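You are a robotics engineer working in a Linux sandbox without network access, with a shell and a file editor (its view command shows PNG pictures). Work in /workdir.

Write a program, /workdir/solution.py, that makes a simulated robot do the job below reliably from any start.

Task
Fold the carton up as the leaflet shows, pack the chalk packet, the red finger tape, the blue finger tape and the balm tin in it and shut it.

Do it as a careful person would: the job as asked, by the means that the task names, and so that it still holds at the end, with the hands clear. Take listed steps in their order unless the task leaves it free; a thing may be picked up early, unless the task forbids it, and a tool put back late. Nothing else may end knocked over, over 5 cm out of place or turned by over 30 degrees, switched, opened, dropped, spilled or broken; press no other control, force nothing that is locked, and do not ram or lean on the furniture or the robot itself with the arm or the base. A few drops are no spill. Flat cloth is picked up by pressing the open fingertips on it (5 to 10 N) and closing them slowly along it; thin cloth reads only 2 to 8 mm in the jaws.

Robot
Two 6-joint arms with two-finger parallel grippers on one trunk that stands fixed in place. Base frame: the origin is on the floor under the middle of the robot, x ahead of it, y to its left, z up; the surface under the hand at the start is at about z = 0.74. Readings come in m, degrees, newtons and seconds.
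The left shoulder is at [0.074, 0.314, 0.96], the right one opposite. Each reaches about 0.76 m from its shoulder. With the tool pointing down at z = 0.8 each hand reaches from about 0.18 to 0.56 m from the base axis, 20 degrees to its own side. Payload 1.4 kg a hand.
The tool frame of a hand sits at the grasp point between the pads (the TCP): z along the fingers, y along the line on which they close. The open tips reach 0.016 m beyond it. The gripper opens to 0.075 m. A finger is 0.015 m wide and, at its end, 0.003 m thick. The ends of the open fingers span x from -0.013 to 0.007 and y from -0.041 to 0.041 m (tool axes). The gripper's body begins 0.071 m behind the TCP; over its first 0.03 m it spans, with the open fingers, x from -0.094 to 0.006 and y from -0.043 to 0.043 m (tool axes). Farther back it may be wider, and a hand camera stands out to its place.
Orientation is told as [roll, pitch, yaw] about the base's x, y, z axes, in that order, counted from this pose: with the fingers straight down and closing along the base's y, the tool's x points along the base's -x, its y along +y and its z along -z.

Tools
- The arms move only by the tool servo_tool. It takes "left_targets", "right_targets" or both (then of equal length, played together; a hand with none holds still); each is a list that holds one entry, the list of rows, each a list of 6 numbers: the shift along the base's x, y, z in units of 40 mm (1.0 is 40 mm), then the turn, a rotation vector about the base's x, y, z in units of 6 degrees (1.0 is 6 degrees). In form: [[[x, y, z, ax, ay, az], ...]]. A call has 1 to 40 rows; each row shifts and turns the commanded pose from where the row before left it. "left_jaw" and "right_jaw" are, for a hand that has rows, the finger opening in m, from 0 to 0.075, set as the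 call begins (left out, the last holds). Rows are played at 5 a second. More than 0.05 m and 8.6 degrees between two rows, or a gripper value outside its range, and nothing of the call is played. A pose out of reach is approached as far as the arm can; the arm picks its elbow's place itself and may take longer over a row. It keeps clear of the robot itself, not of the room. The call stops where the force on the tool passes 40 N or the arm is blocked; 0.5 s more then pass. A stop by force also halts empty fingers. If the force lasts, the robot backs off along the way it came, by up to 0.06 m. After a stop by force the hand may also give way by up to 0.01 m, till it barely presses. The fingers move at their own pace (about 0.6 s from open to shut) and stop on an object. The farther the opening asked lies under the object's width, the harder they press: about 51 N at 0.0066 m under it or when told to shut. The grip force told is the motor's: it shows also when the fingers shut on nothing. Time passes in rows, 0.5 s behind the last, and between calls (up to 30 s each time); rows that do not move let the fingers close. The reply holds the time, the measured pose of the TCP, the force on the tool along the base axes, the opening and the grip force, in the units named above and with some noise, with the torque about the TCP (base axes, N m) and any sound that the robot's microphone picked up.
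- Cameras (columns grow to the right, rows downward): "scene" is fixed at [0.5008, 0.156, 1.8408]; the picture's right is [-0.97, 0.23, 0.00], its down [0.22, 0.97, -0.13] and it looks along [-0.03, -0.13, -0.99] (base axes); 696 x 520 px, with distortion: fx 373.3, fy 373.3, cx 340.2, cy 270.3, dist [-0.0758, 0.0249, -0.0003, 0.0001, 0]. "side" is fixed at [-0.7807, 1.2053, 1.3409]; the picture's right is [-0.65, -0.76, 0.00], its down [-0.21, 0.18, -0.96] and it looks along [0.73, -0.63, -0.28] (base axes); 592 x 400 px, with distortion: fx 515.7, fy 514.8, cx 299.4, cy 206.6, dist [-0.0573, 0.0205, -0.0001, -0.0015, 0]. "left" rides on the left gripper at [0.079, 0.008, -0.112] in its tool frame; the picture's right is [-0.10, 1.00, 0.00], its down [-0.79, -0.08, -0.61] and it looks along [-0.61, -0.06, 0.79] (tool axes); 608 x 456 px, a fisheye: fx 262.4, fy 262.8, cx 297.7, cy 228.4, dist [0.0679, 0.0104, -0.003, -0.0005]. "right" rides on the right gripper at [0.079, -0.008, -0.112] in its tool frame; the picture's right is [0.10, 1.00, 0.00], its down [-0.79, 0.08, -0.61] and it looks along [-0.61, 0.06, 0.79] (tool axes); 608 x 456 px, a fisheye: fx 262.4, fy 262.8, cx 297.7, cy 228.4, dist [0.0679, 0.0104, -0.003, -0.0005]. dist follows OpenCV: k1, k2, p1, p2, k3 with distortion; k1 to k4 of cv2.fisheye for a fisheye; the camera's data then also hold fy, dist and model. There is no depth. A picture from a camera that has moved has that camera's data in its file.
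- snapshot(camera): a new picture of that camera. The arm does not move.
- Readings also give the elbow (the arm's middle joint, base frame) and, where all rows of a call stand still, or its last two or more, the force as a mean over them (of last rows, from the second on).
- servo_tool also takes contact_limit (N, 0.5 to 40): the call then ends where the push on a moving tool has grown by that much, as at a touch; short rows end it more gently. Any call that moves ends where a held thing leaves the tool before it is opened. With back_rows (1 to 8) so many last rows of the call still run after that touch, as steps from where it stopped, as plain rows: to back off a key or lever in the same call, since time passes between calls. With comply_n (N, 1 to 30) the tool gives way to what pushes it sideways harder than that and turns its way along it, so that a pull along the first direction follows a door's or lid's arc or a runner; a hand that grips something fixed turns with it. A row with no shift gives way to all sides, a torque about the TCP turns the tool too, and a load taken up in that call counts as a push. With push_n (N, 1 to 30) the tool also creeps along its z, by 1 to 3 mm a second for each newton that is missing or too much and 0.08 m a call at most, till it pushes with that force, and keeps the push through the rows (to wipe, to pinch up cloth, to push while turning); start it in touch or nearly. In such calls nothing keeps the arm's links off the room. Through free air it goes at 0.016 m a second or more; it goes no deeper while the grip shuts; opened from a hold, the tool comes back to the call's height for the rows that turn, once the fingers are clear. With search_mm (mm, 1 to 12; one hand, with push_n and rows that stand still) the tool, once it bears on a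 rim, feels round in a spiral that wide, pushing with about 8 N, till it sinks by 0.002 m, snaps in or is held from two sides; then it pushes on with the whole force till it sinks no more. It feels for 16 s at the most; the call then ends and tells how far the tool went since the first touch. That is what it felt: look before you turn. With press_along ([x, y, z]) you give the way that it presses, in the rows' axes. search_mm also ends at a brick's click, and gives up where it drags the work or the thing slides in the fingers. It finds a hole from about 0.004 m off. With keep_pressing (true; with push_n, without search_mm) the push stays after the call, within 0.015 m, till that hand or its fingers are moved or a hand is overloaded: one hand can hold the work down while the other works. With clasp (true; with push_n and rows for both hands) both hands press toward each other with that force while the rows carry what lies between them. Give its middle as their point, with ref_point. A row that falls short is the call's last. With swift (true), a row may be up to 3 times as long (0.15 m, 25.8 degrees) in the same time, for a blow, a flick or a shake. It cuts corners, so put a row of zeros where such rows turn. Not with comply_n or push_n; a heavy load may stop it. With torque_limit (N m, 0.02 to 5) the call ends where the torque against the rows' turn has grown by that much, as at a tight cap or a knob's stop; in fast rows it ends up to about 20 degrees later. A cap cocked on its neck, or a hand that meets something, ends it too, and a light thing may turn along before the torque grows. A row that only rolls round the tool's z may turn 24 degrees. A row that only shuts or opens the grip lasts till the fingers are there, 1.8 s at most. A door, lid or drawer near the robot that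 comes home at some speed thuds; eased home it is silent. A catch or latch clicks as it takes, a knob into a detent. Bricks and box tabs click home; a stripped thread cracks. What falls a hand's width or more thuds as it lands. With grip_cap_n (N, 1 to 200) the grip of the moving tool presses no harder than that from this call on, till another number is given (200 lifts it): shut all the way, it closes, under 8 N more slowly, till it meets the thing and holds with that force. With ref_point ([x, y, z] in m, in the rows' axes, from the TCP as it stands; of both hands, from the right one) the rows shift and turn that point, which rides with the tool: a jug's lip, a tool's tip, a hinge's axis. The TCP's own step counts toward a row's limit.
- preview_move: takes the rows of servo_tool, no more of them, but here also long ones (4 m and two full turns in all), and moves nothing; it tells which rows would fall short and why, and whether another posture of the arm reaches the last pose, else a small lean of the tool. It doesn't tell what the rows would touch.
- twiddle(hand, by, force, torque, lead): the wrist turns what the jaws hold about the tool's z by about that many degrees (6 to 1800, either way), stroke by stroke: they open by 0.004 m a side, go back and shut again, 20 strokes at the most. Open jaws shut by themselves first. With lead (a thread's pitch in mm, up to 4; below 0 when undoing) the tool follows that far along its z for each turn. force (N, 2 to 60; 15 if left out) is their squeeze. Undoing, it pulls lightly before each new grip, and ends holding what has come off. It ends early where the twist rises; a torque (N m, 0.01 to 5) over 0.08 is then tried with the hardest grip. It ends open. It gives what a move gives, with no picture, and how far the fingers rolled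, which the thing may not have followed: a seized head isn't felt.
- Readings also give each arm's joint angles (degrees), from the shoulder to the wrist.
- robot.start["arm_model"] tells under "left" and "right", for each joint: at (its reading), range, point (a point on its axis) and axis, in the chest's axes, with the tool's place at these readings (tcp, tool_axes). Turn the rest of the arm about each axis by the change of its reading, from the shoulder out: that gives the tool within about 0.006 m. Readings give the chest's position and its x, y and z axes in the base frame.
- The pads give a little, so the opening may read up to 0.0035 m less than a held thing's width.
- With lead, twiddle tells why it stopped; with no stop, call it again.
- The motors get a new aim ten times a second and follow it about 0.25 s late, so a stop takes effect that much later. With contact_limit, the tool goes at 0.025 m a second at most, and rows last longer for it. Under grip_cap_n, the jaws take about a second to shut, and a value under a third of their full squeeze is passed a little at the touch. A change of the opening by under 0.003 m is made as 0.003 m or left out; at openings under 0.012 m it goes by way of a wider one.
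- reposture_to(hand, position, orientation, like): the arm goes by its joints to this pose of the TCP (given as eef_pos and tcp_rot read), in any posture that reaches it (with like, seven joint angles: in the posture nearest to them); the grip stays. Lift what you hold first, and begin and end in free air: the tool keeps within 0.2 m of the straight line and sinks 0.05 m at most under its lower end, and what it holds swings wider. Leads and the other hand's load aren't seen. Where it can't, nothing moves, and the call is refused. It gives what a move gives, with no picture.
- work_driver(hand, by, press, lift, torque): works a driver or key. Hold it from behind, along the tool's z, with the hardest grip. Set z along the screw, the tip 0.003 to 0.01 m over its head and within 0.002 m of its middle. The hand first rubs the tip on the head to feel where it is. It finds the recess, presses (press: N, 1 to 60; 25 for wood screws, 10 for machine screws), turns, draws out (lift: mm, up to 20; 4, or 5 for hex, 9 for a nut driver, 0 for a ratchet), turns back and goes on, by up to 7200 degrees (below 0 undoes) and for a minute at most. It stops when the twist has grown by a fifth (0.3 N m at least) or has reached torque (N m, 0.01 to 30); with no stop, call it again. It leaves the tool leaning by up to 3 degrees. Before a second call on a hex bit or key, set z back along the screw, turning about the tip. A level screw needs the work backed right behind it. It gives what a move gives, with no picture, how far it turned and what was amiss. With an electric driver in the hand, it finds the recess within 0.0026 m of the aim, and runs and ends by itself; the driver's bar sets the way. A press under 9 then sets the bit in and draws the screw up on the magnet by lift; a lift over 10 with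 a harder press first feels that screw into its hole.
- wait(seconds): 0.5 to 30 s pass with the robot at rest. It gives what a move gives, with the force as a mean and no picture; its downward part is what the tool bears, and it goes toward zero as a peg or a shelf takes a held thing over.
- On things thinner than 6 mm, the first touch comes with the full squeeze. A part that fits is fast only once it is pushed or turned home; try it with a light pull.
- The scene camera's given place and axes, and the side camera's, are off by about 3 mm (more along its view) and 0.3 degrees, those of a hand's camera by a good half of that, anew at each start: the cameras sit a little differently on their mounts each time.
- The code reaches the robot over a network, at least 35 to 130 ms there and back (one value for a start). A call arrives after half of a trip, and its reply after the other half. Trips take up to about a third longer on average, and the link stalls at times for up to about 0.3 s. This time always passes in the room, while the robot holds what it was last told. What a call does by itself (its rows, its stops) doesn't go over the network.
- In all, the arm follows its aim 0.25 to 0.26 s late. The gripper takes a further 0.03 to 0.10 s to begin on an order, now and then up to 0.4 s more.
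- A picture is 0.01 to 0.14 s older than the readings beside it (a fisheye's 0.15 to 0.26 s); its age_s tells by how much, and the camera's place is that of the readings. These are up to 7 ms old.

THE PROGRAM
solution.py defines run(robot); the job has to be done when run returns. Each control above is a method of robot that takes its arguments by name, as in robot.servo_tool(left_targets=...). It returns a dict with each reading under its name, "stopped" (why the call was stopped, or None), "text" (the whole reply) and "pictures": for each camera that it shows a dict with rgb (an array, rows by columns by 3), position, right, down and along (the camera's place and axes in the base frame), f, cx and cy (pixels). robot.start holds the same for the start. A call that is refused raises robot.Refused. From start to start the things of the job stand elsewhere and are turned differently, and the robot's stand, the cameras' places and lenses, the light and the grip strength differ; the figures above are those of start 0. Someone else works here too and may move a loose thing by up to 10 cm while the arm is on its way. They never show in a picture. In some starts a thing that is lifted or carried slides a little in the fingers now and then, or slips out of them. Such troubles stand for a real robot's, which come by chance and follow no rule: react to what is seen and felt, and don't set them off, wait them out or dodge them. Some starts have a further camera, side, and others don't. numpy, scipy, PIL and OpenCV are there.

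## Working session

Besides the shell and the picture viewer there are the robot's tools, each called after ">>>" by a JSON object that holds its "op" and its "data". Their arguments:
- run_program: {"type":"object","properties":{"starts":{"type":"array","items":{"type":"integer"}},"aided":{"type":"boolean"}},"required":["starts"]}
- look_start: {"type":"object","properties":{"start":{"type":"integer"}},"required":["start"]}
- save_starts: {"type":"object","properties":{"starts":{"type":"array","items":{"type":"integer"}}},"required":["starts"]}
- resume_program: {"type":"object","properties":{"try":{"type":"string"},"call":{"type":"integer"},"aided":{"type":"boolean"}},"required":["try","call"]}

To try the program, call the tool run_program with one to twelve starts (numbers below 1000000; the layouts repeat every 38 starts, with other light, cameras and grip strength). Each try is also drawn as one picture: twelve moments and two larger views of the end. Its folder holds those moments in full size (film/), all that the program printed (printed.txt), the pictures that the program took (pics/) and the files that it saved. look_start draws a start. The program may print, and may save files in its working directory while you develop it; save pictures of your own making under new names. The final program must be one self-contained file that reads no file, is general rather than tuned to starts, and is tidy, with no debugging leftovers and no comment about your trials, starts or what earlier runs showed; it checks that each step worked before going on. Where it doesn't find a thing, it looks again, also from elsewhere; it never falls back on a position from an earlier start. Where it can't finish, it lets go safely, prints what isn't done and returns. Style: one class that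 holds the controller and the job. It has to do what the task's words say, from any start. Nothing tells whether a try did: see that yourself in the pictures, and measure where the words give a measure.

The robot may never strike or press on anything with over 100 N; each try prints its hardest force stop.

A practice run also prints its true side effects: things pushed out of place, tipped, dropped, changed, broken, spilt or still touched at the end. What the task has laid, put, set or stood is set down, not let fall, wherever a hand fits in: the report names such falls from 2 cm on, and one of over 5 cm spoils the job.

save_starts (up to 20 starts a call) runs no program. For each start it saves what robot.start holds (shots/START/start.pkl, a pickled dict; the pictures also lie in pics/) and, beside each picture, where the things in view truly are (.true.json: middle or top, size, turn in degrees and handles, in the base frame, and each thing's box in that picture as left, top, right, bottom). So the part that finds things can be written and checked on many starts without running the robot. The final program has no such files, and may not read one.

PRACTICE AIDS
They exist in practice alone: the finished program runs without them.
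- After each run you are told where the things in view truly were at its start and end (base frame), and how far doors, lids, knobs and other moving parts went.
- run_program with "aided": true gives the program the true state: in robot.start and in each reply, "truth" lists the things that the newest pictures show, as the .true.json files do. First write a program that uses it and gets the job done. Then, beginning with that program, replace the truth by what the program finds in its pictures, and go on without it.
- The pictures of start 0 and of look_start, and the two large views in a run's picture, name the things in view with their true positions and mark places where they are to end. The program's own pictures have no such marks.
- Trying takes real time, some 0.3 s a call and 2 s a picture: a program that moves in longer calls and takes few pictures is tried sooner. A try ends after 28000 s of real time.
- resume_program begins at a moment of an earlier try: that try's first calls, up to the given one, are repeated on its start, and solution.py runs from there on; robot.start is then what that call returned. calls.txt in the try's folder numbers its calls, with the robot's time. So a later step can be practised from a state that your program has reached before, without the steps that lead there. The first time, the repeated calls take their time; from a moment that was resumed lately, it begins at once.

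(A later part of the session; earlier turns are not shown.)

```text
Trying again: the carton does not look as expected
Trying again: the carton does not look as expected
Trying again: the carton does not look as expected
Trying again: the carton does not look as expected
Trying again: the carton does not look as expected
Trying again: the carton does not look as expected
Gave up: the blue finger tape does not get into the carton. Not done: packing; shutting the lid

start 52: the program ran to its end; ended at 2105 s after 1957 calls; force stops 1, the hardest at 40 N; side effects: none; picture: runs/108_start52/film.png
truly, at the start (base frame, m): carton middle [0.469, 0.162, 0.741], turned 162.0 degrees; chalk packet middle [0.553, 0.444, 0.752], turned -62.0 degrees; carton inside top [0.469, 0.16, 0.743], turned 162.0 degrees; finger tape middle [0.359, 0.483, 0.75], turned -14.0 degrees; finger tape middle [0.448, -0.23, 0.75], turned 130.0 degrees; balm tin middle [0.602, -0.217, 0.75], turned -119.0 degrees; carton right lid wing middle [0.3, -0.005, 0.741], turned to 0.0 degrees (shut 90.0, open 0.0); carton lid flap middle [0.378, -0.128, 0.741], turned to 0.0 degrees (shut 90.0, open 0.0); carton lid middle [0.407, -0.036, 0.741], turned to 0.0 degrees (shut 90.0, open 0.0); carton right back ear middle [0.322, 0.098, 0.741], turned to 0.0 degrees (shut 90.0, open 0.0); carton back wall middle [0.437, 0.061, 0.741], turned to -0.0 degrees (shut 90.0, open 0.0); carton left lid wing middle [0.511, -0.072, 0.741], turned to 0.0 degrees (shut 90.0, open 0.0); carton right side middle [0.353, 0.199, 0.741], turned to 0.0 degrees (shut 90.0, open 0.0); carton left back ear middle [0.553, 0.025, 0.741], turned to 0.0 degrees (shut 90.0, open 0.0); carton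 right front ear middle [0.386, 0.301, 0.741], turned to -0.0 degrees (shut 90.0, open 0.0); carton left side middle [0.585, 0.126, 0.741], turned to 0.0 degrees (shut 90.0, open 0.0)
truly, at the end (base frame, m): carton middle [0.427, 0.106, 0.741], turned 179.0 degrees; chalk packet middle [0.382, 0.075, 0.755], turned 179.0 degrees; carton inside top [0.427, 0.104, 0.743], turned 179.0 degrees; finger tape middle [0.47, 0.071, 0.753], turned -136.0 degrees; finger tape middle [0.391, 0.146, 0.753], turned 175.0 degrees; balm tin middle [0.584, -0.293, 0.75], turned -126.0 degrees; carton right front ear middle [0.361, 0.185, 0.766], turned to 89.6 degrees (shut 90.0, open 0.0); carton lid flap middle [0.424, -0.143, 0.871], turned to 64.6 degrees (shut 90.0, open 0.0); carton wall top middle [0.428, 0.184, 0.791], turned to 89.1 degrees (shut 90.0, open 0.0); carton front wall middle [0.428, 0.188, 0.766], turned to 89.4 degrees (shut 90.0, open 0.0); carton inner wall middle [0.428, 0.18, 0.767], turned to 90.0 degrees (shut 90.0, open 0.0); carton right lid wing middle [0.333, -0.073, 0.828], turned to 91.1 degrees (shut 90.0, open 0.0); carton right side middle [0.331, 0.107, 0.766], turned to 89.9 degrees (shut 90.0, open 0.0); carton left front ear middle [0.496, 0.183, 0.766], turned to 89.6 degrees (shut 90.0, open 0.0); carton lid middle [0.425, -0.081, 0.81], turned to -1.6 degrees (shut 90.0, open 0.0); carton left lid wing middle [0.515, -0.075, 0.828], turned to 96.4 degrees (shut 90.0, open 0.0)
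truly, parts that move: carton right lid wing turns from 90 (shut) to 0 (open) degrees: 0 at the start, 0 to 172 on the way, 91.1 at the end; carton lid flap turns from 90 (shut) to 0 (open) degrees: 0 at the start, 0 to 132.3 on the way, 64.6 at the end; carton lid turns from 90 (shut) to 0 (open) degrees: 0 at the start, -5 to 10.3 on the way, -1.6 at the end; carton right back ear turns from 90 (shut) to 0 (open) degrees: 0 at the start, -71 to 171 on the way, 91.7 at the end; carton back wall turns from 90 (shut) to 0 (open) degrees: -0 at the start, -0.1 to 90.5 on the way, 34 at the end; carton left lid wing turns from 90 (shut) to 0 (open) degrees: 0 at the start, 0 to 172 on the way, 96.4 at the end; carton right side turns from 90 (shut) to 0 (open) degrees: 0 at the start, 0 to 158.5 on the way, 89.9 at the end; carton left back ear turns from 90 (shut) to 0 (open) degrees: 0 at the start, -23.1 to 165.8 on the way, 88.7 at the end
Trying again: stopped in row 8 (left hand): the force on the tool passed its limit at 40 N (the readings are from after the stop); the commanded pose is now the measured one
Gave up: the balm tin does not get into the carton. Not done: packing; shutting the lid

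start 54: the program ran to its end; ended at 1870 s after 1896 calls; force stops 0; side effects: none; picture: runs/108_start54/film.png
truly, at the start (base frame, m): carton middle [0.422, 0.062, 0.741], turned 158.0 degrees; chalk packet middle [0.637, 0.392, 0.752], turned 83.0 degrees; carton inside top [0.421, 0.06, 0.743], turned 158.0 degrees; finger tape middle [0.535, 0.367, 0.75], turned 129.0 degrees; finger tape middle [0.649, -0.305, 0.75], turned -41.0 degrees; balm tin middle [0.514, -0.273, 0.75], turned -25.0 degrees; carton lid middle [0.343, -0.13, 0.741], turned to 0.0 degrees (shut 90.0, open 0.0); carton right lid wing middle [0.239, -0.091, 0.741], turned to 0.0 degrees (shut 90.0, open 0.0); carton back wall middle [0.382, -0.037, 0.741], turned to -0.0 degrees (shut 90.0, open 0.0); carton lid flap middle [0.306, -0.219, 0.741], turned to 0.0 degrees (shut 90.0, open 0.0); carton right back ear middle [0.27, 0.01, 0.741], turned to 0.0 degrees (shut 90.0, open 0.0); carton left lid wing middle [0.444, -0.175, 0.741], turned to 0.0 degrees (shut 90.0, open 0.0); carton left back ear middle [0.494, -0.082, 0.741], turned to 0.0 degrees (shut 90.0, open 0.0); carton right side middle [0.31, 0.108, 0.741], turned to 0.0 degrees (shut 90.0, open 0.0); carton left side middle [0.534, 0.016, 0.741], turned to 0.0 degrees (shut 90.0, open 0.0); carton front wall middle [0.462, 0.16, 0.741], turned to -0.0 degrees (shut 90.0, open 0.0)
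truly, at the end (base frame, m): carton middle [0.406, 0.096, 0.741], turned 178.0 degrees; chalk packet middle [0.363, 0.068, 0.755], turned -2.0 degrees; carton inside top [0.406, 0.095, 0.743], turned 178.0 degrees; finger tape middle [0.453, 0.065, 0.753], turned 29.0 degrees; finger tape middle [0.371, 0.136, 0.753], turned 44.0 degrees; balm tin middle [0.45, 0.13, 0.753], turned 69.0 degrees; carton right front ear middle [0.341, 0.177, 0.766], turned to 89.6 degrees (shut 90.0, open 0.0); carton wall top middle [0.408, 0.175, 0.79], turned to 93.8 degrees (shut 90.0, open 0.0); carton front wall middle [0.408, 0.178, 0.766], turned to 89.4 degrees (shut 90.0, open 0.0); carton inner wall middle [0.408, 0.171, 0.766], turned to 85.3 degrees (shut 90.0, open 0.0); carton lid flap middle [0.408, 0.166, 0.769], turned to 86.6 degrees (shut 90.0, open 0.0); carton right side middle [0.31, 0.099, 0.766], turned to 90.1 degrees (shut 90.0, open 0.0); carton right lid wing middle [0.314, 0.095, 0.771], turned to 90.3 degrees (shut 90.0, open 0.0); carton left front ear middle [0.476, 0.173, 0.766], turned to 89.6 degrees (shut 90.0, open 0.0); carton lid middle [0.406, 0.089, 0.79], turned to 93.0 degrees (shut 90.0, open 0.0); carton right back ear middle [0.335, 0.02, 0.766], turned to 89.4 degrees (shut 90.0, open 0.0)
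truly, parts that move: carton lid turns from 90 (shut) to 0 (open) degrees: 0 at the start, -1.6 to 94.9 on the way, 93 at the end; carton right lid wing turns from 90 (shut) to 0 (open) degrees: 0 at the start, 0 to 172 on the way, 90.3 at the end; carton back wall turns from 90 (shut) to 0 (open) degrees: -0 at the start, -0.1 to 90.5 on the way, 87.4 at the end; carton lid flap turns from 90 (shut) to 0 (open) degrees: 0 at the start, 0 to 128.5 on the way, 86.6 at the end; carton right back ear turns from 90 (shut) to 0 (open) degrees: 0 at the start, -69.3 to 163.4 on the way, 89.4 at the end; carton left lid wing turns from 90 (shut) to 0 (open) degrees: 0 at the start, 0 to 172 on the way, 90.2 at the end; carton left back ear turns from 90 (shut) to 0 (open) degrees: 0 at the start, -32.5 to 165.2 on the way, 89.4 at the end; carton right side turns from 90 (shut) to 0 (open) degrees: 0 at the start, 0 to 157.9 on the way, 90.1 at the end
Trying again: stopped in row 38 (left hand): the arm was blocked (hand on something outside); the commanded pose is now the measured one

start 55: the program ran to its end; ended at 1839 s after 1807 calls; force stops 0; side effects: none; picture: runs/108_start55/film.png
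truly, at the start (base frame, m): carton middle [0.364, 0.117, 0.741], turned -166.0 degrees; chalk packet middle [0.51, 0.485, 0.752], turned -128.0 degrees; carton inside top [0.364, 0.115, 0.743], turned -166.0 degrees; finger tape middle [0.435, 0.359, 0.75], turned 13.0 degrees; finger tape middle [0.651, -0.282, 0.75], turned -129.0 degrees; balm tin middle [0.56, -0.405, 0.75], turned 82.0 degrees; carton front wall middle [0.338, 0.22, 0.741], turned to -0.0 degrees (shut 90.0, open 0.0); carton right lid wing middle [0.308, -0.114, 0.741], turned to 0.0 degrees (shut 90.0, open 0.0); carton wall top middle [0.331, 0.247, 0.741], turned to -0.0 degrees (shut 90.0, open 0.0); carton inner wall middle [0.325, 0.273, 0.741], turned to -0.0 degrees (shut 90.0, open 0.0); carton right back ear middle [0.272, -0.015, 0.741], turned to 0.0 degrees (shut 90.0, open 0.0); carton lid middle [0.414, -0.084, 0.741], turned to 0.0 degrees (shut 90.0, open 0.0); carton left front ear middle [0.455, 0.25, 0.741], turned to -0.0 degrees (shut 90.0, open 0.0); carton right front ear middle [0.22, 0.191, 0.741], turned to -0.0 degrees (shut 90.0, open 0.0); carton back wall middle [0.39, 0.014, 0.741], turned to -0.0 degrees (shut 90.0, open 0.0); carton left side middle [0.481, 0.146, 0.741], turned to 0.0 degrees (shut 90.0, open 0.0)
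truly, at the end (base frame, m): carton middle [0.409, 0.091, 0.741], turned 174.0 degrees; chalk packet middle [0.367, 0.066, 0.755], turned 174.0 degrees; carton inside top [0.408, 0.089, 0.743], turned 174.0 degrees; finger tape middle [0.454, 0.058, 0.753], turned -92.0 degrees; finger tape middle [0.377, 0.136, 0.753], turned -58.0 degrees; balm tin middle [0.453, 0.127, 0.753], turned 172.0 degrees; carton wall top middle [0.417, 0.169, 0.79], turned to 91.3 degrees (shut 90.0, open 0.0); carton front wall middle [0.418, 0.172, 0.766], turned to 89.4 degrees (shut 90.0, open 0.0); carton inner wall middle [0.417, 0.165, 0.766], turned to 87.8 degrees (shut 90.0, open 0.0); carton lid flap middle [0.416, 0.16, 0.767], turned to 85.8 degrees (shut 90.0, open 0.0); carton right side middle [0.313, 0.101, 0.766], turned to 90.5 degrees (shut 90.0, open 0.0); carton right lid wing middle [0.317, 0.096, 0.77], turned to 90.5 degrees (shut 90.0, open 0.0); carton left front ear middle [0.484, 0.161, 0.766], turned to 89.6 degrees (shut 90.0, open 0.0); carton lid middle [0.408, 0.083, 0.789], turned to 93.9 degrees (shut 90.0, open 0.0); carton right back ear middle [0.332, 0.02, 0.766], turned to 89.5 degrees (shut 90.0, open 0.0); carton left lid wing middle [0.498, 0.076, 0.77], turned to 93.8 degrees (shut 90.0, open 0.0)
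truly, parts that move: carton front wall turns from 90 (shut) to 0 (open) degrees: -0 at the start, -0.1 to 90.6 on the way, 89.4 at the end; carton right lid wing turns from 90 (shut) to 0 (open) degrees: 0 at the start, 0 to 172 on the way, 90.5 at the end; carton wall top turns from 90 (shut) to 0 (open) degrees: -0 at the start, -0 to 97.2 on the way, 91.3 at the end; carton inner wall turns from 90 (shut) to 0 (open) degrees: -0 at the start, -0 to 109.1 on the way, 87.8 at the end; carton right back ear turns from 90 (shut) to 0 (open) degrees: 0 at the start, -71.9 to 164 on the way, 89.5 at the end; carton lid turns from 90 (shut) to 0 (open) degrees: 0 at the start, -5.9 to 94.9 on the way, 93.9 at the end; carton left front ear turns from 90 (shut) to 0 (open) degrees: -0 at the start, -37.8 to 166 on the way, 89.6 at the end; carton right front ear turns from 90 (shut) to 0 (open) degrees: -0 at the start, -71.9 to 165.6 on the way, 89.6 at the end

start 56: the program ran to its end; ended at 1545 s after 1410 calls; force stops 0; side effects: none; picture: runs/108_start56/film.png
truly, at the start (base frame, m): carton middle [0.411, 0.151, 0.741], turned -176.0 degrees; chalk packet middle [0.515, 0.543, 0.752], turned -8.0 degrees; carton inside top [0.411, 0.15, 0.743], turned -176.0 degrees; finger tape middle [0.373, 0.423, 0.75], turned -40.0 degrees; finger tape middle [0.668, -0.253, 0.75], turned -11.0 degrees; balm tin middle [0.565, -0.215, 0.75], turned -141.0 degrees; carton right front ear middle [0.283, 0.251, 0.741], turned to -0.0 degrees (shut 90.0, open 0.0); carton front wall middle [0.404, 0.258, 0.741], turned to -0.0 degrees (shut 90.0, open 0.0); carton right side middle [0.29, 0.144, 0.741], turned to 0.0 degrees (shut 90.0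, open 0.0); carton wall top middle [0.402, 0.285, 0.741], turned to -0.0 degrees (shut 90.0, open 0.0); carton inner wall middle [0.4, 0.313, 0.741], turned to -0.0 degrees (shut 90.0, open 0.0); carton right back ear middle [0.297, 0.038, 0.741], turned to 0.0 degrees (shut 90.0, open 0.0); carton left front ear middle [0.524, 0.266, 0.741], turned to -0.0 degrees (shut 90.0, open 0.0); carton back wall middle [0.417, 0.045, 0.741], turned to -0.0 degrees (shut 90.0, open 0.0); carton left side middle [0.531, 0.159, 0.741], turned to 0.0 degrees (shut 90.0, open 0.0); carton lid flap middle [0.43, -0.152, 0.741], turned to 0.0 degrees (shut 90.0, open 0.0)
truly, at the end (base frame, m): carton middle [0.397, 0.02, 0.741], turned -180.0 degrees; chalk packet middle [0.515, 0.543, 0.752], turned -8.0 degrees; carton inside top [0.397, 0.019, 0.743], turned -180.0 degrees; finger tape middle [0.373, 0.423, 0.75], turned -40.0 degrees; finger tape middle [0.668, -0.253, 0.75], turned -11.0 degrees; balm tin middle [0.534, -0.342, 0.75], turned 114.0 degrees; carton lid flap middle [0.397, -0.284, 0.742], turned to 0.0 degrees (shut 90.0, open 0.0); carton right lid wing middle [0.286, -0.19, 0.742], turned to 0.1 degrees (shut 90.0, open 0.0); carton lid middle [0.397, -0.187, 0.741], turned to -0.0 degrees (shut 90.0, open 0.0); carton wall top middle [0.397, 0.133, 0.783], turned to 32.4 degrees (shut 90.0, open 0.0); carton inner wall middle [0.397, 0.111, 0.796], turned to 72.2 degrees (shut 90.0, open 0.0); carton right front ear middle [0.33, 0.099, 0.766], turned to 89.4 degrees (shut 90.0, open 0.0); carton front wall middle [0.397, 0.117, 0.761], turned to 51.5 degrees (shut 90.0, open 0.0); carton left lid wing middle [0.508, -0.19, 0.742], turned to 0.2 degrees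 (shut 90.0, open 0.0); carton right back ear middle [0.328, -0.06, 0.766], turned to 85.3 degrees (shut 90.0, open 0.0); carton back wall middle [0.397, -0.086, 0.742], turned to 0.0 degrees (shut 90.0, open 0.0)
truly, parts that move: carton right front ear turns from 90 (shut) to 0 (open) degrees: -0 at the start, -69.4 to 166.7 on the way, 89.4 at the end; carton front wall turns from 90 (shut) to 0 (open) degrees: -0 at the start, -2.3 to 90.9 on the way, 51.5 at the end; carton right side turns from 90 (shut) to 0 (open) degrees: 0 at the start, 0 to 157.9 on the way, 90.4 at the end; carton wall top turns from 90 (shut) to 0 (open) degrees: -0 at the start, -3 to 59.1 on the way, 32.4 at the end; carton inner wall turns from 90 (shut) to 0 (open) degrees: -0 at the start, -0 to 122.3 on the way, 72.2 at the end; carton right back ear turns from 90 (shut) to 0 (open) degrees: 0 at the start, -69.3 to 163.8 on the way, 85.3 at the end; carton left front ear turns from 90 (shut) to 0 (open) degrees: -0 at the start, -23.5 to 165.1 on the way, 88 at the end; carton back wall turns from 90 (shut) to 0 (open) degrees: -0 at the start, -0 to 2.8 on the way, 0 at the end
Gave up: the inner wall's tabs do not click in. Not done: folding the front wall up and rolling it in; creasing the lid's wings and flap; folding the back wall up; packing; shutting the lid

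start 59: the program ran to its end; ended at 1428 s after 1311 calls; force stops 0; side effects: none; picture: runs/108_start59/film.png
truly, at the start (base frame, m): carton middle [0.351, -0.013, 0.741], turned 150.0 degrees; chalk packet middle [0.57, 0.334, 0.752], turned -167.0 degrees; carton inside top [0.35, -0.014, 0.743], turned 150.0 degrees; finger tape middle [0.414, 0.241, 0.75], turned 179.0 degrees; finger tape middle [0.435, -0.447, 0.75], turned 76.0 degrees; balm tin middle [0.489, -0.331, 0.75], turned -42.0 degrees; carton left lid wing middle [0.342, -0.251, 0.741], turned to 0.0 degrees (shut 90.0, open 0.0); carton lid middle [0.248, -0.193, 0.741], turned to -0.0 degrees (shut 90.0, open 0.0); carton left back ear middle [0.403, -0.165, 0.741], turned to 0.0 degrees (shut 90.0, open 0.0); carton back wall middle [0.298, -0.105, 0.741], turned to -0.0 degrees (shut 90.0, open 0.0); carton right side middle [0.246, 0.047, 0.741], turned to 0.0 degrees (shut 90.0, open 0.0); carton lid flap middle [0.2, -0.276, 0.741], turned to 0.0 degrees (shut 90.0, open 0.0); carton right front ear middle [0.299, 0.14, 0.741], turned to -0.0 degrees (shut 90.0, open 0.0); carton left side middle [0.456, -0.073, 0.741], turned to 0.0 degrees (shut 90.0, open 0.0); carton right back ear middle [0.193, -0.044, 0.741], turned to 0.0 degrees (shut 90.0, open 0.0); carton right lid wing middle [0.15, -0.14, 0.741], turned to 0.0 degrees (shut 90.0, open 0.0)
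truly, at the end (base frame, m): carton middle [0.421, 0.054, 0.742], turned 179.0 degrees; chalk packet middle [0.57, 0.334, 0.752], turned -167.0 degrees; carton inside top [0.42, 0.053, 0.743], turned 179.0 degrees; finger tape middle [0.42, 0.314, 0.75], turned -167.0 degrees; finger tape middle [0.435, -0.447, 0.75], turned 76.0 degrees; balm tin middle [0.512, -0.358, 0.75], turned -45.0 degrees; carton lid flap middle [0.416, -0.249, 0.742], turned to 0.0 degrees (shut 90.0, open 0.0); carton inner wall middle [0.423, 0.216, 0.744], turned to 6.5 degrees (shut 90.0, open 0.0); carton right lid wing middle [0.306, -0.154, 0.742], turned to 0.1 degrees (shut 90.0, open 0.0); carton right front ear middle [0.352, 0.134, 0.769], turned to 88.4 degrees (shut 90.0, open 0.0); carton wall top middle [0.423, 0.188, 0.742], turned to 0.4 degrees (shut 90.0, open 0.0); carton front wall middle [0.422, 0.161, 0.742], turned to -0.0 degrees (shut 90.0, open 0.0); carton lid middle [0.417, -0.153, 0.741], turned to 0.0 degrees (shut 90.0, open 0.0); carton right side middle [0.321, 0.056, 0.766], turned to 83.9 degrees (shut 90.0, open 0.0); carton left front ear middle [0.489, 0.132, 0.766], turned to 88.8 degrees (shut 90.0, open 0.0); carton left lid wing middle [0.528, -0.158, 0.742], turned to 0.1 degrees (shut 90.0, open 0.0)
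truly, parts that move: carton left lid wing turns from 90 (shut) to 0 (open) degrees: 0 at the start, 0 to 0.1 on the way, 0.1 at the end; carton lid turns from 90 (shut) to 0 (open) degrees: -0 at the start, -0 to 0.2 on the way, 0 at the end; carton left back ear turns from 90 (shut) to 0 (open) degrees: 0 at the start, -34.9 to 164.3 on the way, 89 at the end; carton back wall turns from 90 (shut) to 0 (open) degrees: -0 at the start, -0 to 2.3 on the way, -0 at the end; carton right side turns from 90 (shut) to 0 (open) degrees: 0 at the start, 0 to 158.9 on the way, 83.9 at the end; carton lid flap turns from 90 (shut) to 0 (open) degrees: 0 at the start, 0 to 0.1 on the way, 0 at the end; carton right front ear turns from 90 (shut) to 0 (open) degrees: -0 at the start, -72.4 to 165.7 on the way, 88.4 at the end; carton left side turns from 90 (shut) to 0 (open) degrees: 0 at the start, 0 to 148.8 on the way, 89.4 at the end
Trying again: stopped in row 38 (left hand): the arm was blocked (hand on something outside); the commanded pose is now the measured one
Gave up: the inner wall's tabs do not click in. Not done: folding the front wall up and rolling it in; creasing the lid's wings and flap; folding the back wall up; packing; shutting the lid

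start 61: the program ran to its end; ended at 1790 s after 1812 calls; force stops 0; side effects: none; picture: runs/108_start61/film.png
truly, at the start (base frame, m): carton middle [0.348, 0.058, 0.741], turned -174.0 degrees; chalk packet middle [0.317, 0.348, 0.752], turned -179.0 degrees; carton inside top [0.348, 0.057, 0.743], turned -174.0 degrees; finger tape middle [0.357, 0.425, 0.75], turned -7.0 degrees; finger tape middle [0.62, -0.343, 0.75], turned 4.0 degrees; balm tin middle [0.534, -0.228, 0.75], turned 34.0 degrees; carton front wall middle [0.338, 0.164, 0.741], turned to -0.0 degrees (shut 90.0, open 0.0); carton right back ear middle [0.238, -0.059, 0.741], turned to 0.0 degrees (shut 90.0, open 0.0); carton wall top middle [0.335, 0.192, 0.741], turned to -0.0 degrees (shut 90.0, open 0.0); carton inner wall middle [0.332, 0.219, 0.741], turned to -0.0 degrees (shut 90.0, open 0.0); carton right front ear middle [0.217, 0.153, 0.741], turned to -0.0 degrees (shut 90.0, open 0.0); carton right lid wing middle [0.259, -0.162, 0.741], turned to 0.0 degrees (shut 90.0, open 0.0); carton back wall middle [0.359, -0.047, 0.741], turned to -0.0 degrees (shut 90.0, open 0.0); carton right side middle [0.228, 0.046, 0.741], turned to 0.0 degrees (shut 90.0, open 0.0); carton lid middle [0.369, -0.148, 0.741], turned to 0.0 degrees (shut 90.0, open 0.0); carton left front ear middle [0.458, 0.177, 0.741], turned to -0.0 degrees (shut 90.0, open 0.0)
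truly, at the end (base frame, m): carton middle [0.39, 0.087, 0.741], turned 177.0 degrees; chalk packet middle [0.35, 0.059, 0.755], turned 177.0 degrees; carton inside top [0.39, 0.085, 0.743], turned 177.0 degrees; finger tape middle [0.435, 0.051, 0.753], turned -121.0 degrees; finger tape middle [0.35, 0.132, 0.753], turned 104.0 degrees; balm tin middle [0.429, 0.125, 0.753], turned 119.0 degrees; carton wall top middle [0.394, 0.165, 0.79], turned to 93.4 degrees (shut 90.0, open 0.0); carton front wall middle [0.394, 0.169, 0.766], turned to 89.4 degrees (shut 90.0, open 0.0); carton inner wall middle [0.394, 0.162, 0.766], turned to 85.7 degrees (shut 90.0, open 0.0); carton lid flap middle [0.394, 0.157, 0.766], turned to 85.7 degrees (shut 90.0, open 0.0); carton left front ear middle [0.461, 0.162, 0.766], turned to 89.6 degrees (shut 90.0, open 0.0); carton right side middle [0.294, 0.091, 0.766], turned to 90.1 degrees (shut 90.0, open 0.0); carton right lid wing middle [0.298, 0.087, 0.769], turned to 90.1 degrees (shut 90.0, open 0.0); carton lid middle [0.39, 0.08, 0.788], turned to 94.0 degrees (shut 90.0, open 0.0); carton left lid wing middle [0.481, 0.079, 0.769], turned to 93.5 degrees (shut 90.0, open 0.0); carton left side middle [0.487, 0.083, 0.766], turned to 89.7 degrees (shut 90.0, open 0.0)
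truly, parts that move: carton front wall turns from 90 (shut) to 0 (open) degrees: -0 at the start, -1.2 to 90.7 on the way, 89.4 at the end; carton right back ear turns from 90 (shut) to 0 (open) degrees: 0 at the start, -71.3 to 164.8 on the way, 89.4 at the end; carton wall top turns from 90 (shut) to 0 (open) degrees: -0 at the start, -3.2 to 97.3 on the way, 93.4 at the end; carton inner wall turns from 90 (shut) to 0 (open) degrees: -0 at the start, -0 to 109.5 on the way, 85.7 at the end; carton right front ear turns from 90 (shut) to 0 (open) degrees: -0 at the start, -71.4 to 166.8 on the way, 89.6 at the end; carton right lid wing turns from 90 (shut) to 0 (open) degrees: 0 at the start, 0 to 172 on the way, 90.1 at the end; carton back wall turns from 90 (shut) to 0 (open) degrees: -0 at the start, -0.1 to 90.5 on the way, 87.5 at the end; carton right side turns from 90 (shut) to 0 (open) degrees: 0 at the start, 0 to 158.6 on the way, 90.1 at the end

start 62: the program ran to its end; ended at 1774 s after 1768 calls; force stops 0; side effects: none; picture: runs/108_start62/film.png
truly, at the start (base frame, m): carton middle [0.333, 0.099, 0.741], turned -179.0 degrees; chalk packet middle [0.382, 0.35, 0.752], turned -148.0 degrees; carton inside top [0.333, 0.098, 0.743], turned -179.0 degrees; finger tape middle [0.49, 0.451, 0.75], turned -66.0 degrees; finger tape middle [0.412, -0.399, 0.75], turned 1.0 degrees; balm tin middle [0.432, -0.286, 0.75], turned 71.0 degrees; carton lid middle [0.336, -0.108, 0.741], turned to 0.0 degrees (shut 90.0, open 0.0); carton back wall middle [0.334, -0.007, 0.741], turned to -0.0 degrees (shut 90.0, open 0.0); carton wall top middle [0.331, 0.234, 0.741], turned to -0.0 degrees (shut 90.0, open 0.0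); carton front wall middle [0.331, 0.206, 0.741], turned to -0.0 degrees (shut 90.0, open 0.0); carton inner wall middle [0.331, 0.261, 0.741], turned to -0.0 degrees (shut 90.0, open 0.0); carton right lid wing middle [0.225, -0.112, 0.741], turned to 0.0 degrees (shut 90.0, open 0.0); carton left lid wing middle [0.447, -0.109, 0.741], turned to 0.0 degrees (shut 90.0, open 0.0); carton lid flap middle [0.337, -0.204, 0.741], turned to 0.0 degrees (shut 90.0, open 0.0); carton right back ear middle [0.213, -0.008, 0.741], turned to 0.0 degrees (shut 90.0, open 0.0); carton left back ear middle [0.455, -0.005, 0.741], turned to 0.0 degrees (shut 90.0, open 0.0)
truly, at the end (base frame, m): carton middle [0.405, 0.088, 0.741], turned 180.0 degrees; chalk packet middle [0.367, 0.058, 0.755], turned -179.0 degrees; carton inside top [0.405, 0.086, 0.743], turned 180.0 degrees; finger tape middle [0.455, 0.056, 0.753], turned -174.0 degrees; finger tape middle [0.369, 0.126, 0.753], turned 96.0 degrees; balm tin middle [0.447, 0.121, 0.753], turned 159.0 degrees; carton right front ear middle [0.338, 0.166, 0.766], turned to 89.6 degrees (shut 90.0, open 0.0); carton wall top middle [0.405, 0.166, 0.79], turned to 92.1 degrees (shut 90.0, open 0.0); carton front wall middle [0.405, 0.17, 0.766], turned to 89.4 degrees (shut 90.0, open 0.0); carton inner wall middle [0.405, 0.163, 0.766], turned to 87.1 degrees (shut 90.0, open 0.0); carton lid flap middle [0.405, 0.158, 0.766], turned to 85.7 degrees (shut 90.0, open 0.0); carton left front ear middle [0.473, 0.166, 0.766], turned to 89.6 degrees (shut 90.0, open 0.0); carton right side middle [0.309, 0.088, 0.766], turned to 90.0 degrees (shut 90.0, open 0.0); carton right lid wing middle [0.313, 0.084, 0.77], turned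 to 90.6 degrees (shut 90.0, open 0.0); carton lid middle [0.405, 0.081, 0.788], turned to 94.0 degrees (shut 90.0, open 0.0); carton left lid wing middle [0.496, 0.083, 0.77], turned to 93.5 degrees (shut 90.0, open 0.0)
truly, parts that move: carton lid turns from 90 (shut) to 0 (open) degrees: 0 at the start, -2.3 to 94.9 on the way, 94 at the end; carton back wall turns from 90 (shut) to 0 (open) degrees: -0 at the start, -0.1 to 90.5 on the way, 87.5 at the end; carton wall top turns from 90 (shut) to 0 (open) degrees: -0 at the start, -1.3 to 97.1 on the way, 92.1 at the end; carton front wall turns from 90 (shut) to 0 (open) degrees: -0 at the start, -2.1 to 90.9 on the way, 89.4 at the end; carton inner wall turns from 90 (shut) to 0 (open) degrees: -0 at the start, -0 to 103.2 on the way, 87.1 at the end; carton right lid wing turns from 90 (shut) to 0 (open) degrees: 0 at the start, 0 to 172 on the way, 90.6 at the end; carton left lid wing turns from 90 (shut) to 0 (open) degrees: 0 at the start, 0 to 172 on the way, 93.5 at the end; carton lid flap turns from 90 (shut) to 0 (open) degrees: 0 at the start, 0 to 111.4 on the way, 85.7 at the end
```

```bash
cd /workdir
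cat src/d_see.py
```

```text
    # ------------------------------------------------------------------ seeing

    def view(self, camera):
        """A new picture, with its colours taken against the table's and the camera's true place."""
        self.call("wait", seconds=0.5)
        view = develop(self.call("snapshot", camera=camera)["pictures"][camera])
        view.colour -= self.table_colour[camera]
        table = view.colour[(abs(view.colour) < [0.06, 0.06, 0.8]).all(2)]
        view.colour -= np.median(table, 0) if len(table) > 3000 else 0
        view.bare = self.edge + 0.012, self.foot - 0.005
        if camera in HANDS:
            self.arms[camera].droop += 0.12 * np.clip(self.load(camera) / STIFFNESS, -DEGREE, DEGREE)
            read_tcp, read_turn = self.chain(camera, self.joints(camera))[:2]
            tcp, turn = self.pose(camera)
            view.mount = read_turn.T @ (view.eye - read_tcp), read_turn.T @ view.axes
            view.eye, view.axes = tcp + turn @ (view.mount[0] + self.arms[camera].error[17:]), turn @ view.mount[1]
        return view

    def fit(self, view, place, folds, doubt, reaches, parts=PARTS):
        """Shift the camera, the carton and its folds till the rims of the parts lie on the picture's edges.

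        `doubt` tells how far each may be off: the camera's place and axes, the carton's place and
        heading, the folds that are not flat. Returns the new place and folds, and the share of the rims that fit.
        """
        sigma = np.repeat(doubt * np.array([1, DEGREE, 1, DEGREE, DEGREE]), [3, 3, 2, 1, len(PARTS)])
        sigma[9:] *= [folds[part] != 0 for part in PARTS]
        moved = np.zeros(len(sigma))
        for reach in reaches:
            turns, shifts = panel_frames(place, folds)
            seen = seek_rims(view, turns, shifts, reach, parts)
            if seen is None:
                return place, folds, 0
            axes = np.einsum("pij,pj->pi", turns, [np.cross(panel.outward, UP) for panel in PANELS.values()])
            pivots = shifts + np.einsum("pij,pj->pi", turns, [
                panel.outward * panel.crease + UP * CARD / 2 for panel in PANELS.values()])
            swing = (np.cross(seen.points[:, None] - pivots, seen.across[:, None]) * axes).sum(2)
            jacobian = seen.scale[:, None] * sigma * np.c_[
                -seen.across, -np.cross(seen.points - view.eye, seen.across), seen.across[:, :2],
                np.cross(seen.points - shifts[0], seen.across)[:, 2], swing * CARRIES[seen.owner]]
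            step, trust = np.zeros(len(sigma)), seen.found * seen.weight
            for spread in reach / 2, reach / 3, reach / 5, reach / 5:
                weight = trust / (1 + ((seen.offset - jacobian @ step) / spread) ** 2) ** 2 / 2
                covariance = np.linalg.inv(jacobian.T @ (jacobian * weight[:, None]) + np.eye(len(sigma)))
                step = covariance @ (jacobian.T @ (weight * seen.offset) - moved)
            agree = trust @ (abs(seen.offset - jacobian @ step) < 1.2)
            moved, step = moved + step, step * sigma
            view.eye, view.axes = view.eye + step[:3], spin(step[3:6]) @ view.axes
            view.doubt = (covariance * np.outer(sigma, sigma))[:6, :6]
            place = place + step[6:9] / [1, 1, DEGREE]
            folds = {part: folds[part] + change / DEGREE for part, change in zip(PARTS, step[9:])}
        return place, folds, agree / max(110, seen.weight @ np.maximum(seen.clear, seen.found))

    def find_folds(self, view, place, folds, spans, parts):
        """The folds, within their spans, at which the parts' rims agree best with the picture."""
        def score(trial):
            seen = seek_rims(view, *panel_frames(place, trial), coarse, parts)
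            agree = seen.weight @ (seen.found * (1 - (seen.offset / (coarse + 1)) ** 2) - 0.4 * seen.clear) if seen else 0
            return agree - 0.02 * sum(abs(trial[part] - folds[part]) for part in spans)

        coarse = 2.0 * len(spans)
        grid = product(*(np.arange(low, high + 1, coarse) for low, high in spans.values()))
        return max(({**folds, **dict(zip(spans, angles))} for angles in grid), key=score)

    def note(self, view, unsure):
        """Take the carton's place and folds from a hand's view; `unsure` gives spans for folds that have changed."""
        def carried(roots):
            return [part for part in PARTS if any(hangs_on(part, root) for root in roots)]

        def sought(place, folds):
            view.eye, view.axes = camera
            place, folds, _ = self.fit(view, place, folds, [0.001, 0.2, 0.015, 4, 2], (16, 10, 6, 3), sure)
            for number, spans in enumerate(searches):
                later = carried([part for others in searches[number + 1:] for part in others])
                folds = self.find_folds(view, place, folds, spans, [part for part in carried(spans) if part not in later])
            view.eye, view.axes = camera
            place, folds, share = self.fit(view, place, folds, [0.001, 0.2, 0.005, 1, 4], (6, 4, 3, 2))
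            return share - 0.08 * (np.linalg.norm((place - self.place)[:2]) > 0.04), place, folds, view.eye, view.axes

        # Two folds in a row are sought together; otherwise each by itself, from the base outward.
        searches = [unsure] if len(unsure) == 2 else [{part: span} for part, span in unsure.items()]
        sure = [part for part in PARTS if part not in carried(unsure)]
        guesses = [self.folds] + [{**self.folds, **{part: np.interp(share, [0, 1], span) for part, span in unsure.items()}}
                                  for share in (0.25, 0.45, 0.65) if unsure]
        camera, headings = (view.eye, view.axes), self.place[2] + np.arange(-36, 37, 3)
        best = sought(self.place, self.folds)
        for guess in guesses:
            if best[0] < FAIR_FIT + 0.1:
                view.eye, view.axes = camera
                place = match(view, card_solids(guess), "table", self.place, 0.14, headings, 0.004)[1]
                best = max(best, sought(place, guess), key=lambda entry: entry[0])
        if best[0] < FAIR_FIT:
            self.place, self.folds = self.find_carton(self.overview(), guesses, headings)
            raise Fault("the carton does not look as expected")
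        _, self.place, self.folds, view.eye, view.axes = best

    def overview(self):
        """Two views of the scene camera; the arms hide different parts of the table in them."""
        views = []
        for aside in 0.13, HOME[1]:
            for hand in HANDS:
                self.rise(hand, TABLE + 0.19)
            self.move({hand: Way(np.r_[HOME[0], aside * side, TABLE + 0.19], DOWN) for hand, side in HANDS.items()},
                      step=0.03, degrees=7)
            views.append(self.view("scene"))
        return views

    def find_carton(self, views, guesses, headings):
        """The carton's place in the scene camera's views, and the best of the guesses of its folds."""
        found = [(*match(view, card_solids(folds), "table", TABLE_MIDDLE, (0.25, 0.35), headings, 0.008), view, folds)
                 for view in views for folds in guesses]
        score, place, view, folds = max(found, key=lambda entry: entry[0])
        if score < 0.5:
            raise Fault("the carton is not to be seen")
        return self.fit(view, place, folds, [0, 0, 0.02, 5, 5], (6, 3, 2))[0], folds

    def find_item(self, view, name, centre, span, cell):
        """The item's place, if the view shows it within the span of the centre."""
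        item = ITEMS[name]
        score, place = match(view, item.solids, "ground", centre, span,
                             [0] if item.round else np.arange(0, 360, 10), cell, item.height)
        if score > 0.6:
            return match(view, item.solids, "ground", place, 3 * cell,
                         place[2] + ([0] if item.round else np.arange(-8, 9, 2)), cell / 2, item.height)
        return 0, None

    def find_items(self, views, names):
        for name in names:
            score, place = max((self.find_item(view, name, TABLE_MIDDLE, (0.36, 0.62), 0.003) for view in views),
                               key=lambda entry: entry[0])
            if score > 0.65:
                self.items[name] = place

    def survey(self):
        """Find the blank, the things, the table's near edge, the wall on the right and the leaflet's foot."""
        views = self.overview()
        self.place = self.find_carton(views, [self.folds], np.arange(0, 360, 4))[0]
        self.find_items(views, ITEMS)
        table, card, white = (chart(views, kind) for kind in ("table", "card", "white"))
        for name, place in self.items.items():
            card |= np.linalg.norm(TABLE_GRID[..., :2] - place[:2], axis=2) < ITEMS[name].radius + 0.012
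        self.ground = patches(cv2.dilate((table | card).astype(np.uint8), np.ones((3, 3))), 19, 19)
        x, y = TABLE_GRID[..., 0], TABLE_GRID[..., 1]
        table = patches(table & self.ground, 7, 7)
        self.edge = np.percentile(np.where(table, x, 1).min(0)[abs(y[0]) < 0.55], 12) - 0.005
        self.wall = np.percentile(np.where(table, y, 0).min(1)[abs(x[:, 0] - self.edge - 0.22) < 0.2], 15) - 0.005
        paper = white & ~self.ground & (x > self.place[0] + 0.14) & (abs(y) < 0.33)
        self.leaflet = TABLE_GRID[patches(cv2.morphologyEx(paper.astype(np.uint8), cv2.MORPH_CLOSE, np.ones((7, 7))), 40, 5)]
        ahead = self.leaflet[:, 0]
        self.foot = np.percentile(ahead[ahead < ahead.min() + 0.04], 5) if len(ahead) else np.inf

    def plan_work(self):
        """Choose where the carton is folded, with its lid to the nearer side, and which hand takes which end."""
        lid_left = cos(self.place[2]) > 0
        self.front, self.back = ("right", "left") if lid_left else ("left", "right")
        self.near = -1 if lid_left else 1       # the side of the carton's own x that faces the robot
        y = max(-0.055, self.wall + 0.44) if lid_left else max(0.055, self.wall + 0.535)
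        self.bench = np.array([max(np.clip(self.foot - 0.145, 0.395, 0.41), self.edge + 0.07), y, 0 if lid_left else 180])
        self.first_bench = np.r_[max(np.clip(self.foot - 0.165, 0.35, 0.385), self.edge + 0.04), self.bench[1:]]

    def viewpoint(self, hand, spread, high):
        """A pose, drawn at random, from which the hand sees the blank: all of it from high up, or as at work."""
        side, homeward = HANDS[hand], self.homeward(hand, self.at(0, 0.07))
        for _ in range(100):
            x, y, z, roll, lean, tilt = spread.uniform([-0.1, -0.08, 0.06, -25, 0, -25], [0.11, 0.22, 0.13, 115, 30, 45])
            point, camera = np.r_[self.bench[:2] + [x, side * y], TABLE], about(UP, -side * roll) @ -X
            if high:
                camera = about(UP, roll - 45) @ homeward
                point, z, lean, tilt = self.at(0, 0.07) + camera * (0.1 + x) + homeward * y / 2, 0.2, lean / 2, tilt / 2
            way = raised(Way(point, slant(camera, lean, side * np.cross(UP, camera), tilt)), TABLE + z)
            if self.clear_of_room(way._replace(at=way.at + 0.03 * X)) and not self.hindrance(hand, [way], 50):
                return way
        raise Fault(f"the {hand} hand cannot get over the blank")

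    def calibrate(self, hand, spread):
        """Learn how the arm is off its told model, from its camera's views of the flat blank."""
        def misfit(error):
            rows = []
            for q, view, weight in sights:
                tcp, turn = self.true_pose(hand, q, error * ARM_ERROR)
                eye = tcp + turn @ (view.mount[0] + (error * ARM_ERROR)[17:])
                rows.append(weight @ np.r_[eye - view.eye, between(view.axes, turn @ view.mount[1])])
            return np.r_[np.ravel(rows), error]

        arm, sights = self.arms[hand], []
        arm.error = np.zeros(len(ARM_ERROR))
        for _ in range(2 * SIGHTS):
            high = len(sights) < 5
            self.move({hand: self.viewpoint(hand, spread, high)}, step=0.025, degrees=7)
            view = self.view(hand)
            if high:
                seen = match(view, card_solids(self.folds), "table", self.place, 0.08,
                             self.place[2] + np.arange(-12, 13, 2), 0.004)[1]
                twist = about(UP, self.place[2] - seen[2])
                view.eye, view.axes = np.r_[self.place[:2], 0] + twist @ (view.eye - np.r_[seen[:2], 0]), twist @ view.axes
            if self.fit(view, self.place, self.folds, [0.015, 4, 0, 0, 0], (20, 14, 10, 6, 3, 2))[2] < FAIR_FIT:
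                continue
            weight = np.linalg.inv(np.linalg.cholesky(view.doubt + np.diag(UNEXPLAINED ** 2)))
            sights.append((self.joints(hand) - FLEX * self.load(hand), view, weight))
            if len(sights) in (2, 5, 9, 15, SIGHTS):
                result = least_squares(misfit, arm.error / ARM_ERROR, loss="soft_l1", f_scale=1.5, max_nfev=20)
                arm.error = result.x * ARM_ERROR
            if len(sights) == SIGHTS:
                return np.median(abs(result.fun)) < 1.5
        return False

    def get_bearings(self):
        def learn(attempt):
            self.survey()
            self.plan_work()
            for hand in list(unlearnt):
                if self.calibrate(hand, np.random.default_rng(attempt)):
                    unlearnt.remove(hand)
                self.withdraw(hand)
                self.ground |= chart([self.view(hand)], "table")

        unlearnt = list(HANDS)
        self.persist("the cameras do not agree on where the carton is", lambda: None, lambda: not unlearnt, learn, 3)
```

```bash
cd /workdir && cat lg.sh; W=200 ./lg.sh 24 108 51; echo; W=200 ./lg.sh 32 108 52
```

```text
#!/bin/bash
# lg.sh nLines [run [start]]   (G=pattern filters)
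cd /workdir; R=$(printf %03d ${2:-$((10#$(ls runs|tail -1|cut -c1-3)))})
for D in runs/${R}_start${3:-*}; do echo $D
sed -E 's/\. +/ /g; s/\.\]/]/g; s/\[ +/[/g; s/ +\]/]/g; s/ +/ /g; s/array//g; s/\b0\.([0-9])/.\1/g' $D/log.txt | grep -E "${G:-.}" | cut -c1-${W:-230} | tail -n $1; done
runs/108_start51
1373 le [.416 .061] 179.5 q=.64 e=[.5 -.7 .5] wt=98/89 lfe=84/90
1373 item red .95 [.461 .029 0] e=[3 -1] z=.753 tilt=0
1373 #### pack_item blue finger tape t=1575 real=2333
1396 sc [.416 .062] 179.0 q=.71 e=[.5 .5 0] wt=98/89 lfe=84/90
1396 !! FAULT Fault('the carton does not look as expected') [('look', 1714), ('look_in', 1734), ('peer', 1064), ('note', 1864), ('note', 838)] 
1413 sc [.416 .062] 179.0 q=.71 e=[.5 .4 -0] wt=98/89 lfe=84/90
1413 !! FAULT Fault('the carton does not look as expected') [('look', 1714), ('look_in', 1734), ('peer', 1064), ('note', 1864), ('note', 838)] 
1430 sc [.416 .062] 178.9 q=.70 e=[.5 .3 -.1] wt=98/89 lfe=84/90
1430 !! FAULT Fault('the carton does not look as expected') [('look', 1714), ('look_in', 1734), ('peer', 1064), ('note', 1864), ('note', 838)] 
1447 sc [.416 .062] 178.9 q=.70 e=[.6 .3 -.1] wt=98/89 lfe=84/90
1447 !! FAULT Fault('the carton does not look as expected') [('look', 1714), ('look_in', 1734), ('peer', 1064), ('note', 1864), ('note', 838)] 
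1464 sc [.416 .062] 178.9 q=.70 e=[.6 .4 -.1] wt=98/89 lfe=84/90
1464 !! FAULT Fault('the carton does not look as expected') [('look', 1714), ('look_in', 1734), ('peer', 1064), ('note', 1864), ('note', 838)] 
1481 sc [.416 .062] 179.0 q=.70 e=[.5 .3 -0] wt=98/89 lfe=84/90
1481 !! FAULT Fault('the carton does not look as expected') [('look', 1714), ('look_in', 1734), ('peer', 1064), ('note', 1864), ('note', 838)] 
1498 sc [.416 .062] 179.0 q=.71 e=[.7 .4 -0] wt=98/89 lfe=84/90
1498 !! FAULT Fault('the carton does not look as expected') [('look', 1714), ('look_in', 1734), ('peer', 1064), ('note', 1864), ('note', 838)] 
1515 sc [.416 .062] 179.0 q=.70 e=[.5 .4 -0] wt=98/89 lfe=84/90
1515 !! FAULT Fault('the carton does not look as expected') [('look', 1714), ('look_in', 1734), ('peer', 1064), ('note', 1864), ('note', 838)] 
1532 sc [.416 .062] 178.9 q=.70 e=[.6 .2 -.1] wt=98/89 lfe=84/90
1532 !! FAULT Fault('the carton does not look as expected') [('look', 1714), ('look_in', 1734), ('peer', 1064), ('note', 1864), ('note', 838)] 
1532 EXC [('logged', 1891), ('pack', 1685), ('f', 1918), ('pack_item', 1730), ('persist', 466)] Fault('the blue finger tape does not get into the carton')
1532 #### end t=1757 real=2484
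1533 truth {'rw': 91, 'l': -1, 'rs': 90, 'rbe': 86, 'rfe': 90, 'bw': 34, 'f': 52, 'lw': 95, 'fw': 89, 'lbe': 87, 'iw': 90, 'wt': 89, 'ls': 89, 'lfe': 90}

runs/108_start52
1712 > carry balm tin
1738 ri [.421 .108] 179.5 q=.75 e=[-2.5 1.3 .5] rs=104/90
1738 item balm .00 None 
1747 item balm .82 [.582 -.299 0] e=[-1 -4] z=.75 tilt=0
1751 > set_aside balm tin
1753 > carry balm tin
1779 ri [.421 .107] 179.5 q=.74 e=[-3.1 .9 .5] rs=104/90
1779 item balm .00 None 
1788 item balm .82 [.577 -.298 0] e=[-1 -3] z=.75 tilt=0
1792 > set_aside balm tin
1794 > carry balm tin
1820 ri [.421 .108] 179.4 q=.71 e=[-2.8 1.3 .4] rs=103/90
1820 item balm .00 None 
1829 item balm .82 [.579 -.297 0] e=[-1 -3] z=.75 tilt=0
1833 > set_aside balm tin
1835 > carry balm tin
1861 ri [.421 .108] 179.5 q=.74 e=[-3.3 1.2 .5] rs=105/90
1861 item balm .00 None 
1870 item balm .82 [.58 -.297 0] e=[-2 -3] z=.75 tilt=0
1874 > set_aside balm tin
1876 > carry balm tin
1902 ri [.421 .108] 179.4 q=.70 e=[-2.6 1.6 .4] rs=104/90
1902 item balm .00 None 
1911 item balm .82 [.577 -.296 0] e=[-2 -3] z=.75 tilt=0
1915 > set_aside balm tin
1917 > carry balm tin
1943 ri [.421 .108] 179.5 q=.72 e=[-2.7 1.6 .5] rs=105/90
1943 item balm .00 None 
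1952 item balm .81 [.578 -.296 0] e=[-3 -3] z=.75 tilt=0
1952 EXC [('logged', 1891), ('pack', 1685), ('f', 1918), ('pack_item', 1730), ('persist', 466)] Fault('the balm tin does not get into the carton')
1956 #### end t=2105 real=2916
1957 truth {'rbe': 92, 'f': 65, 'rs': 90, 'rw': 91, 'l': -2, 'bw': 34, 'rfe': 90, 'lw': 96, 'fw': 89, 'wt': 89, 'iw': 90, 'lfe': 90, 'ls': 89, 'lbe': 89}
```

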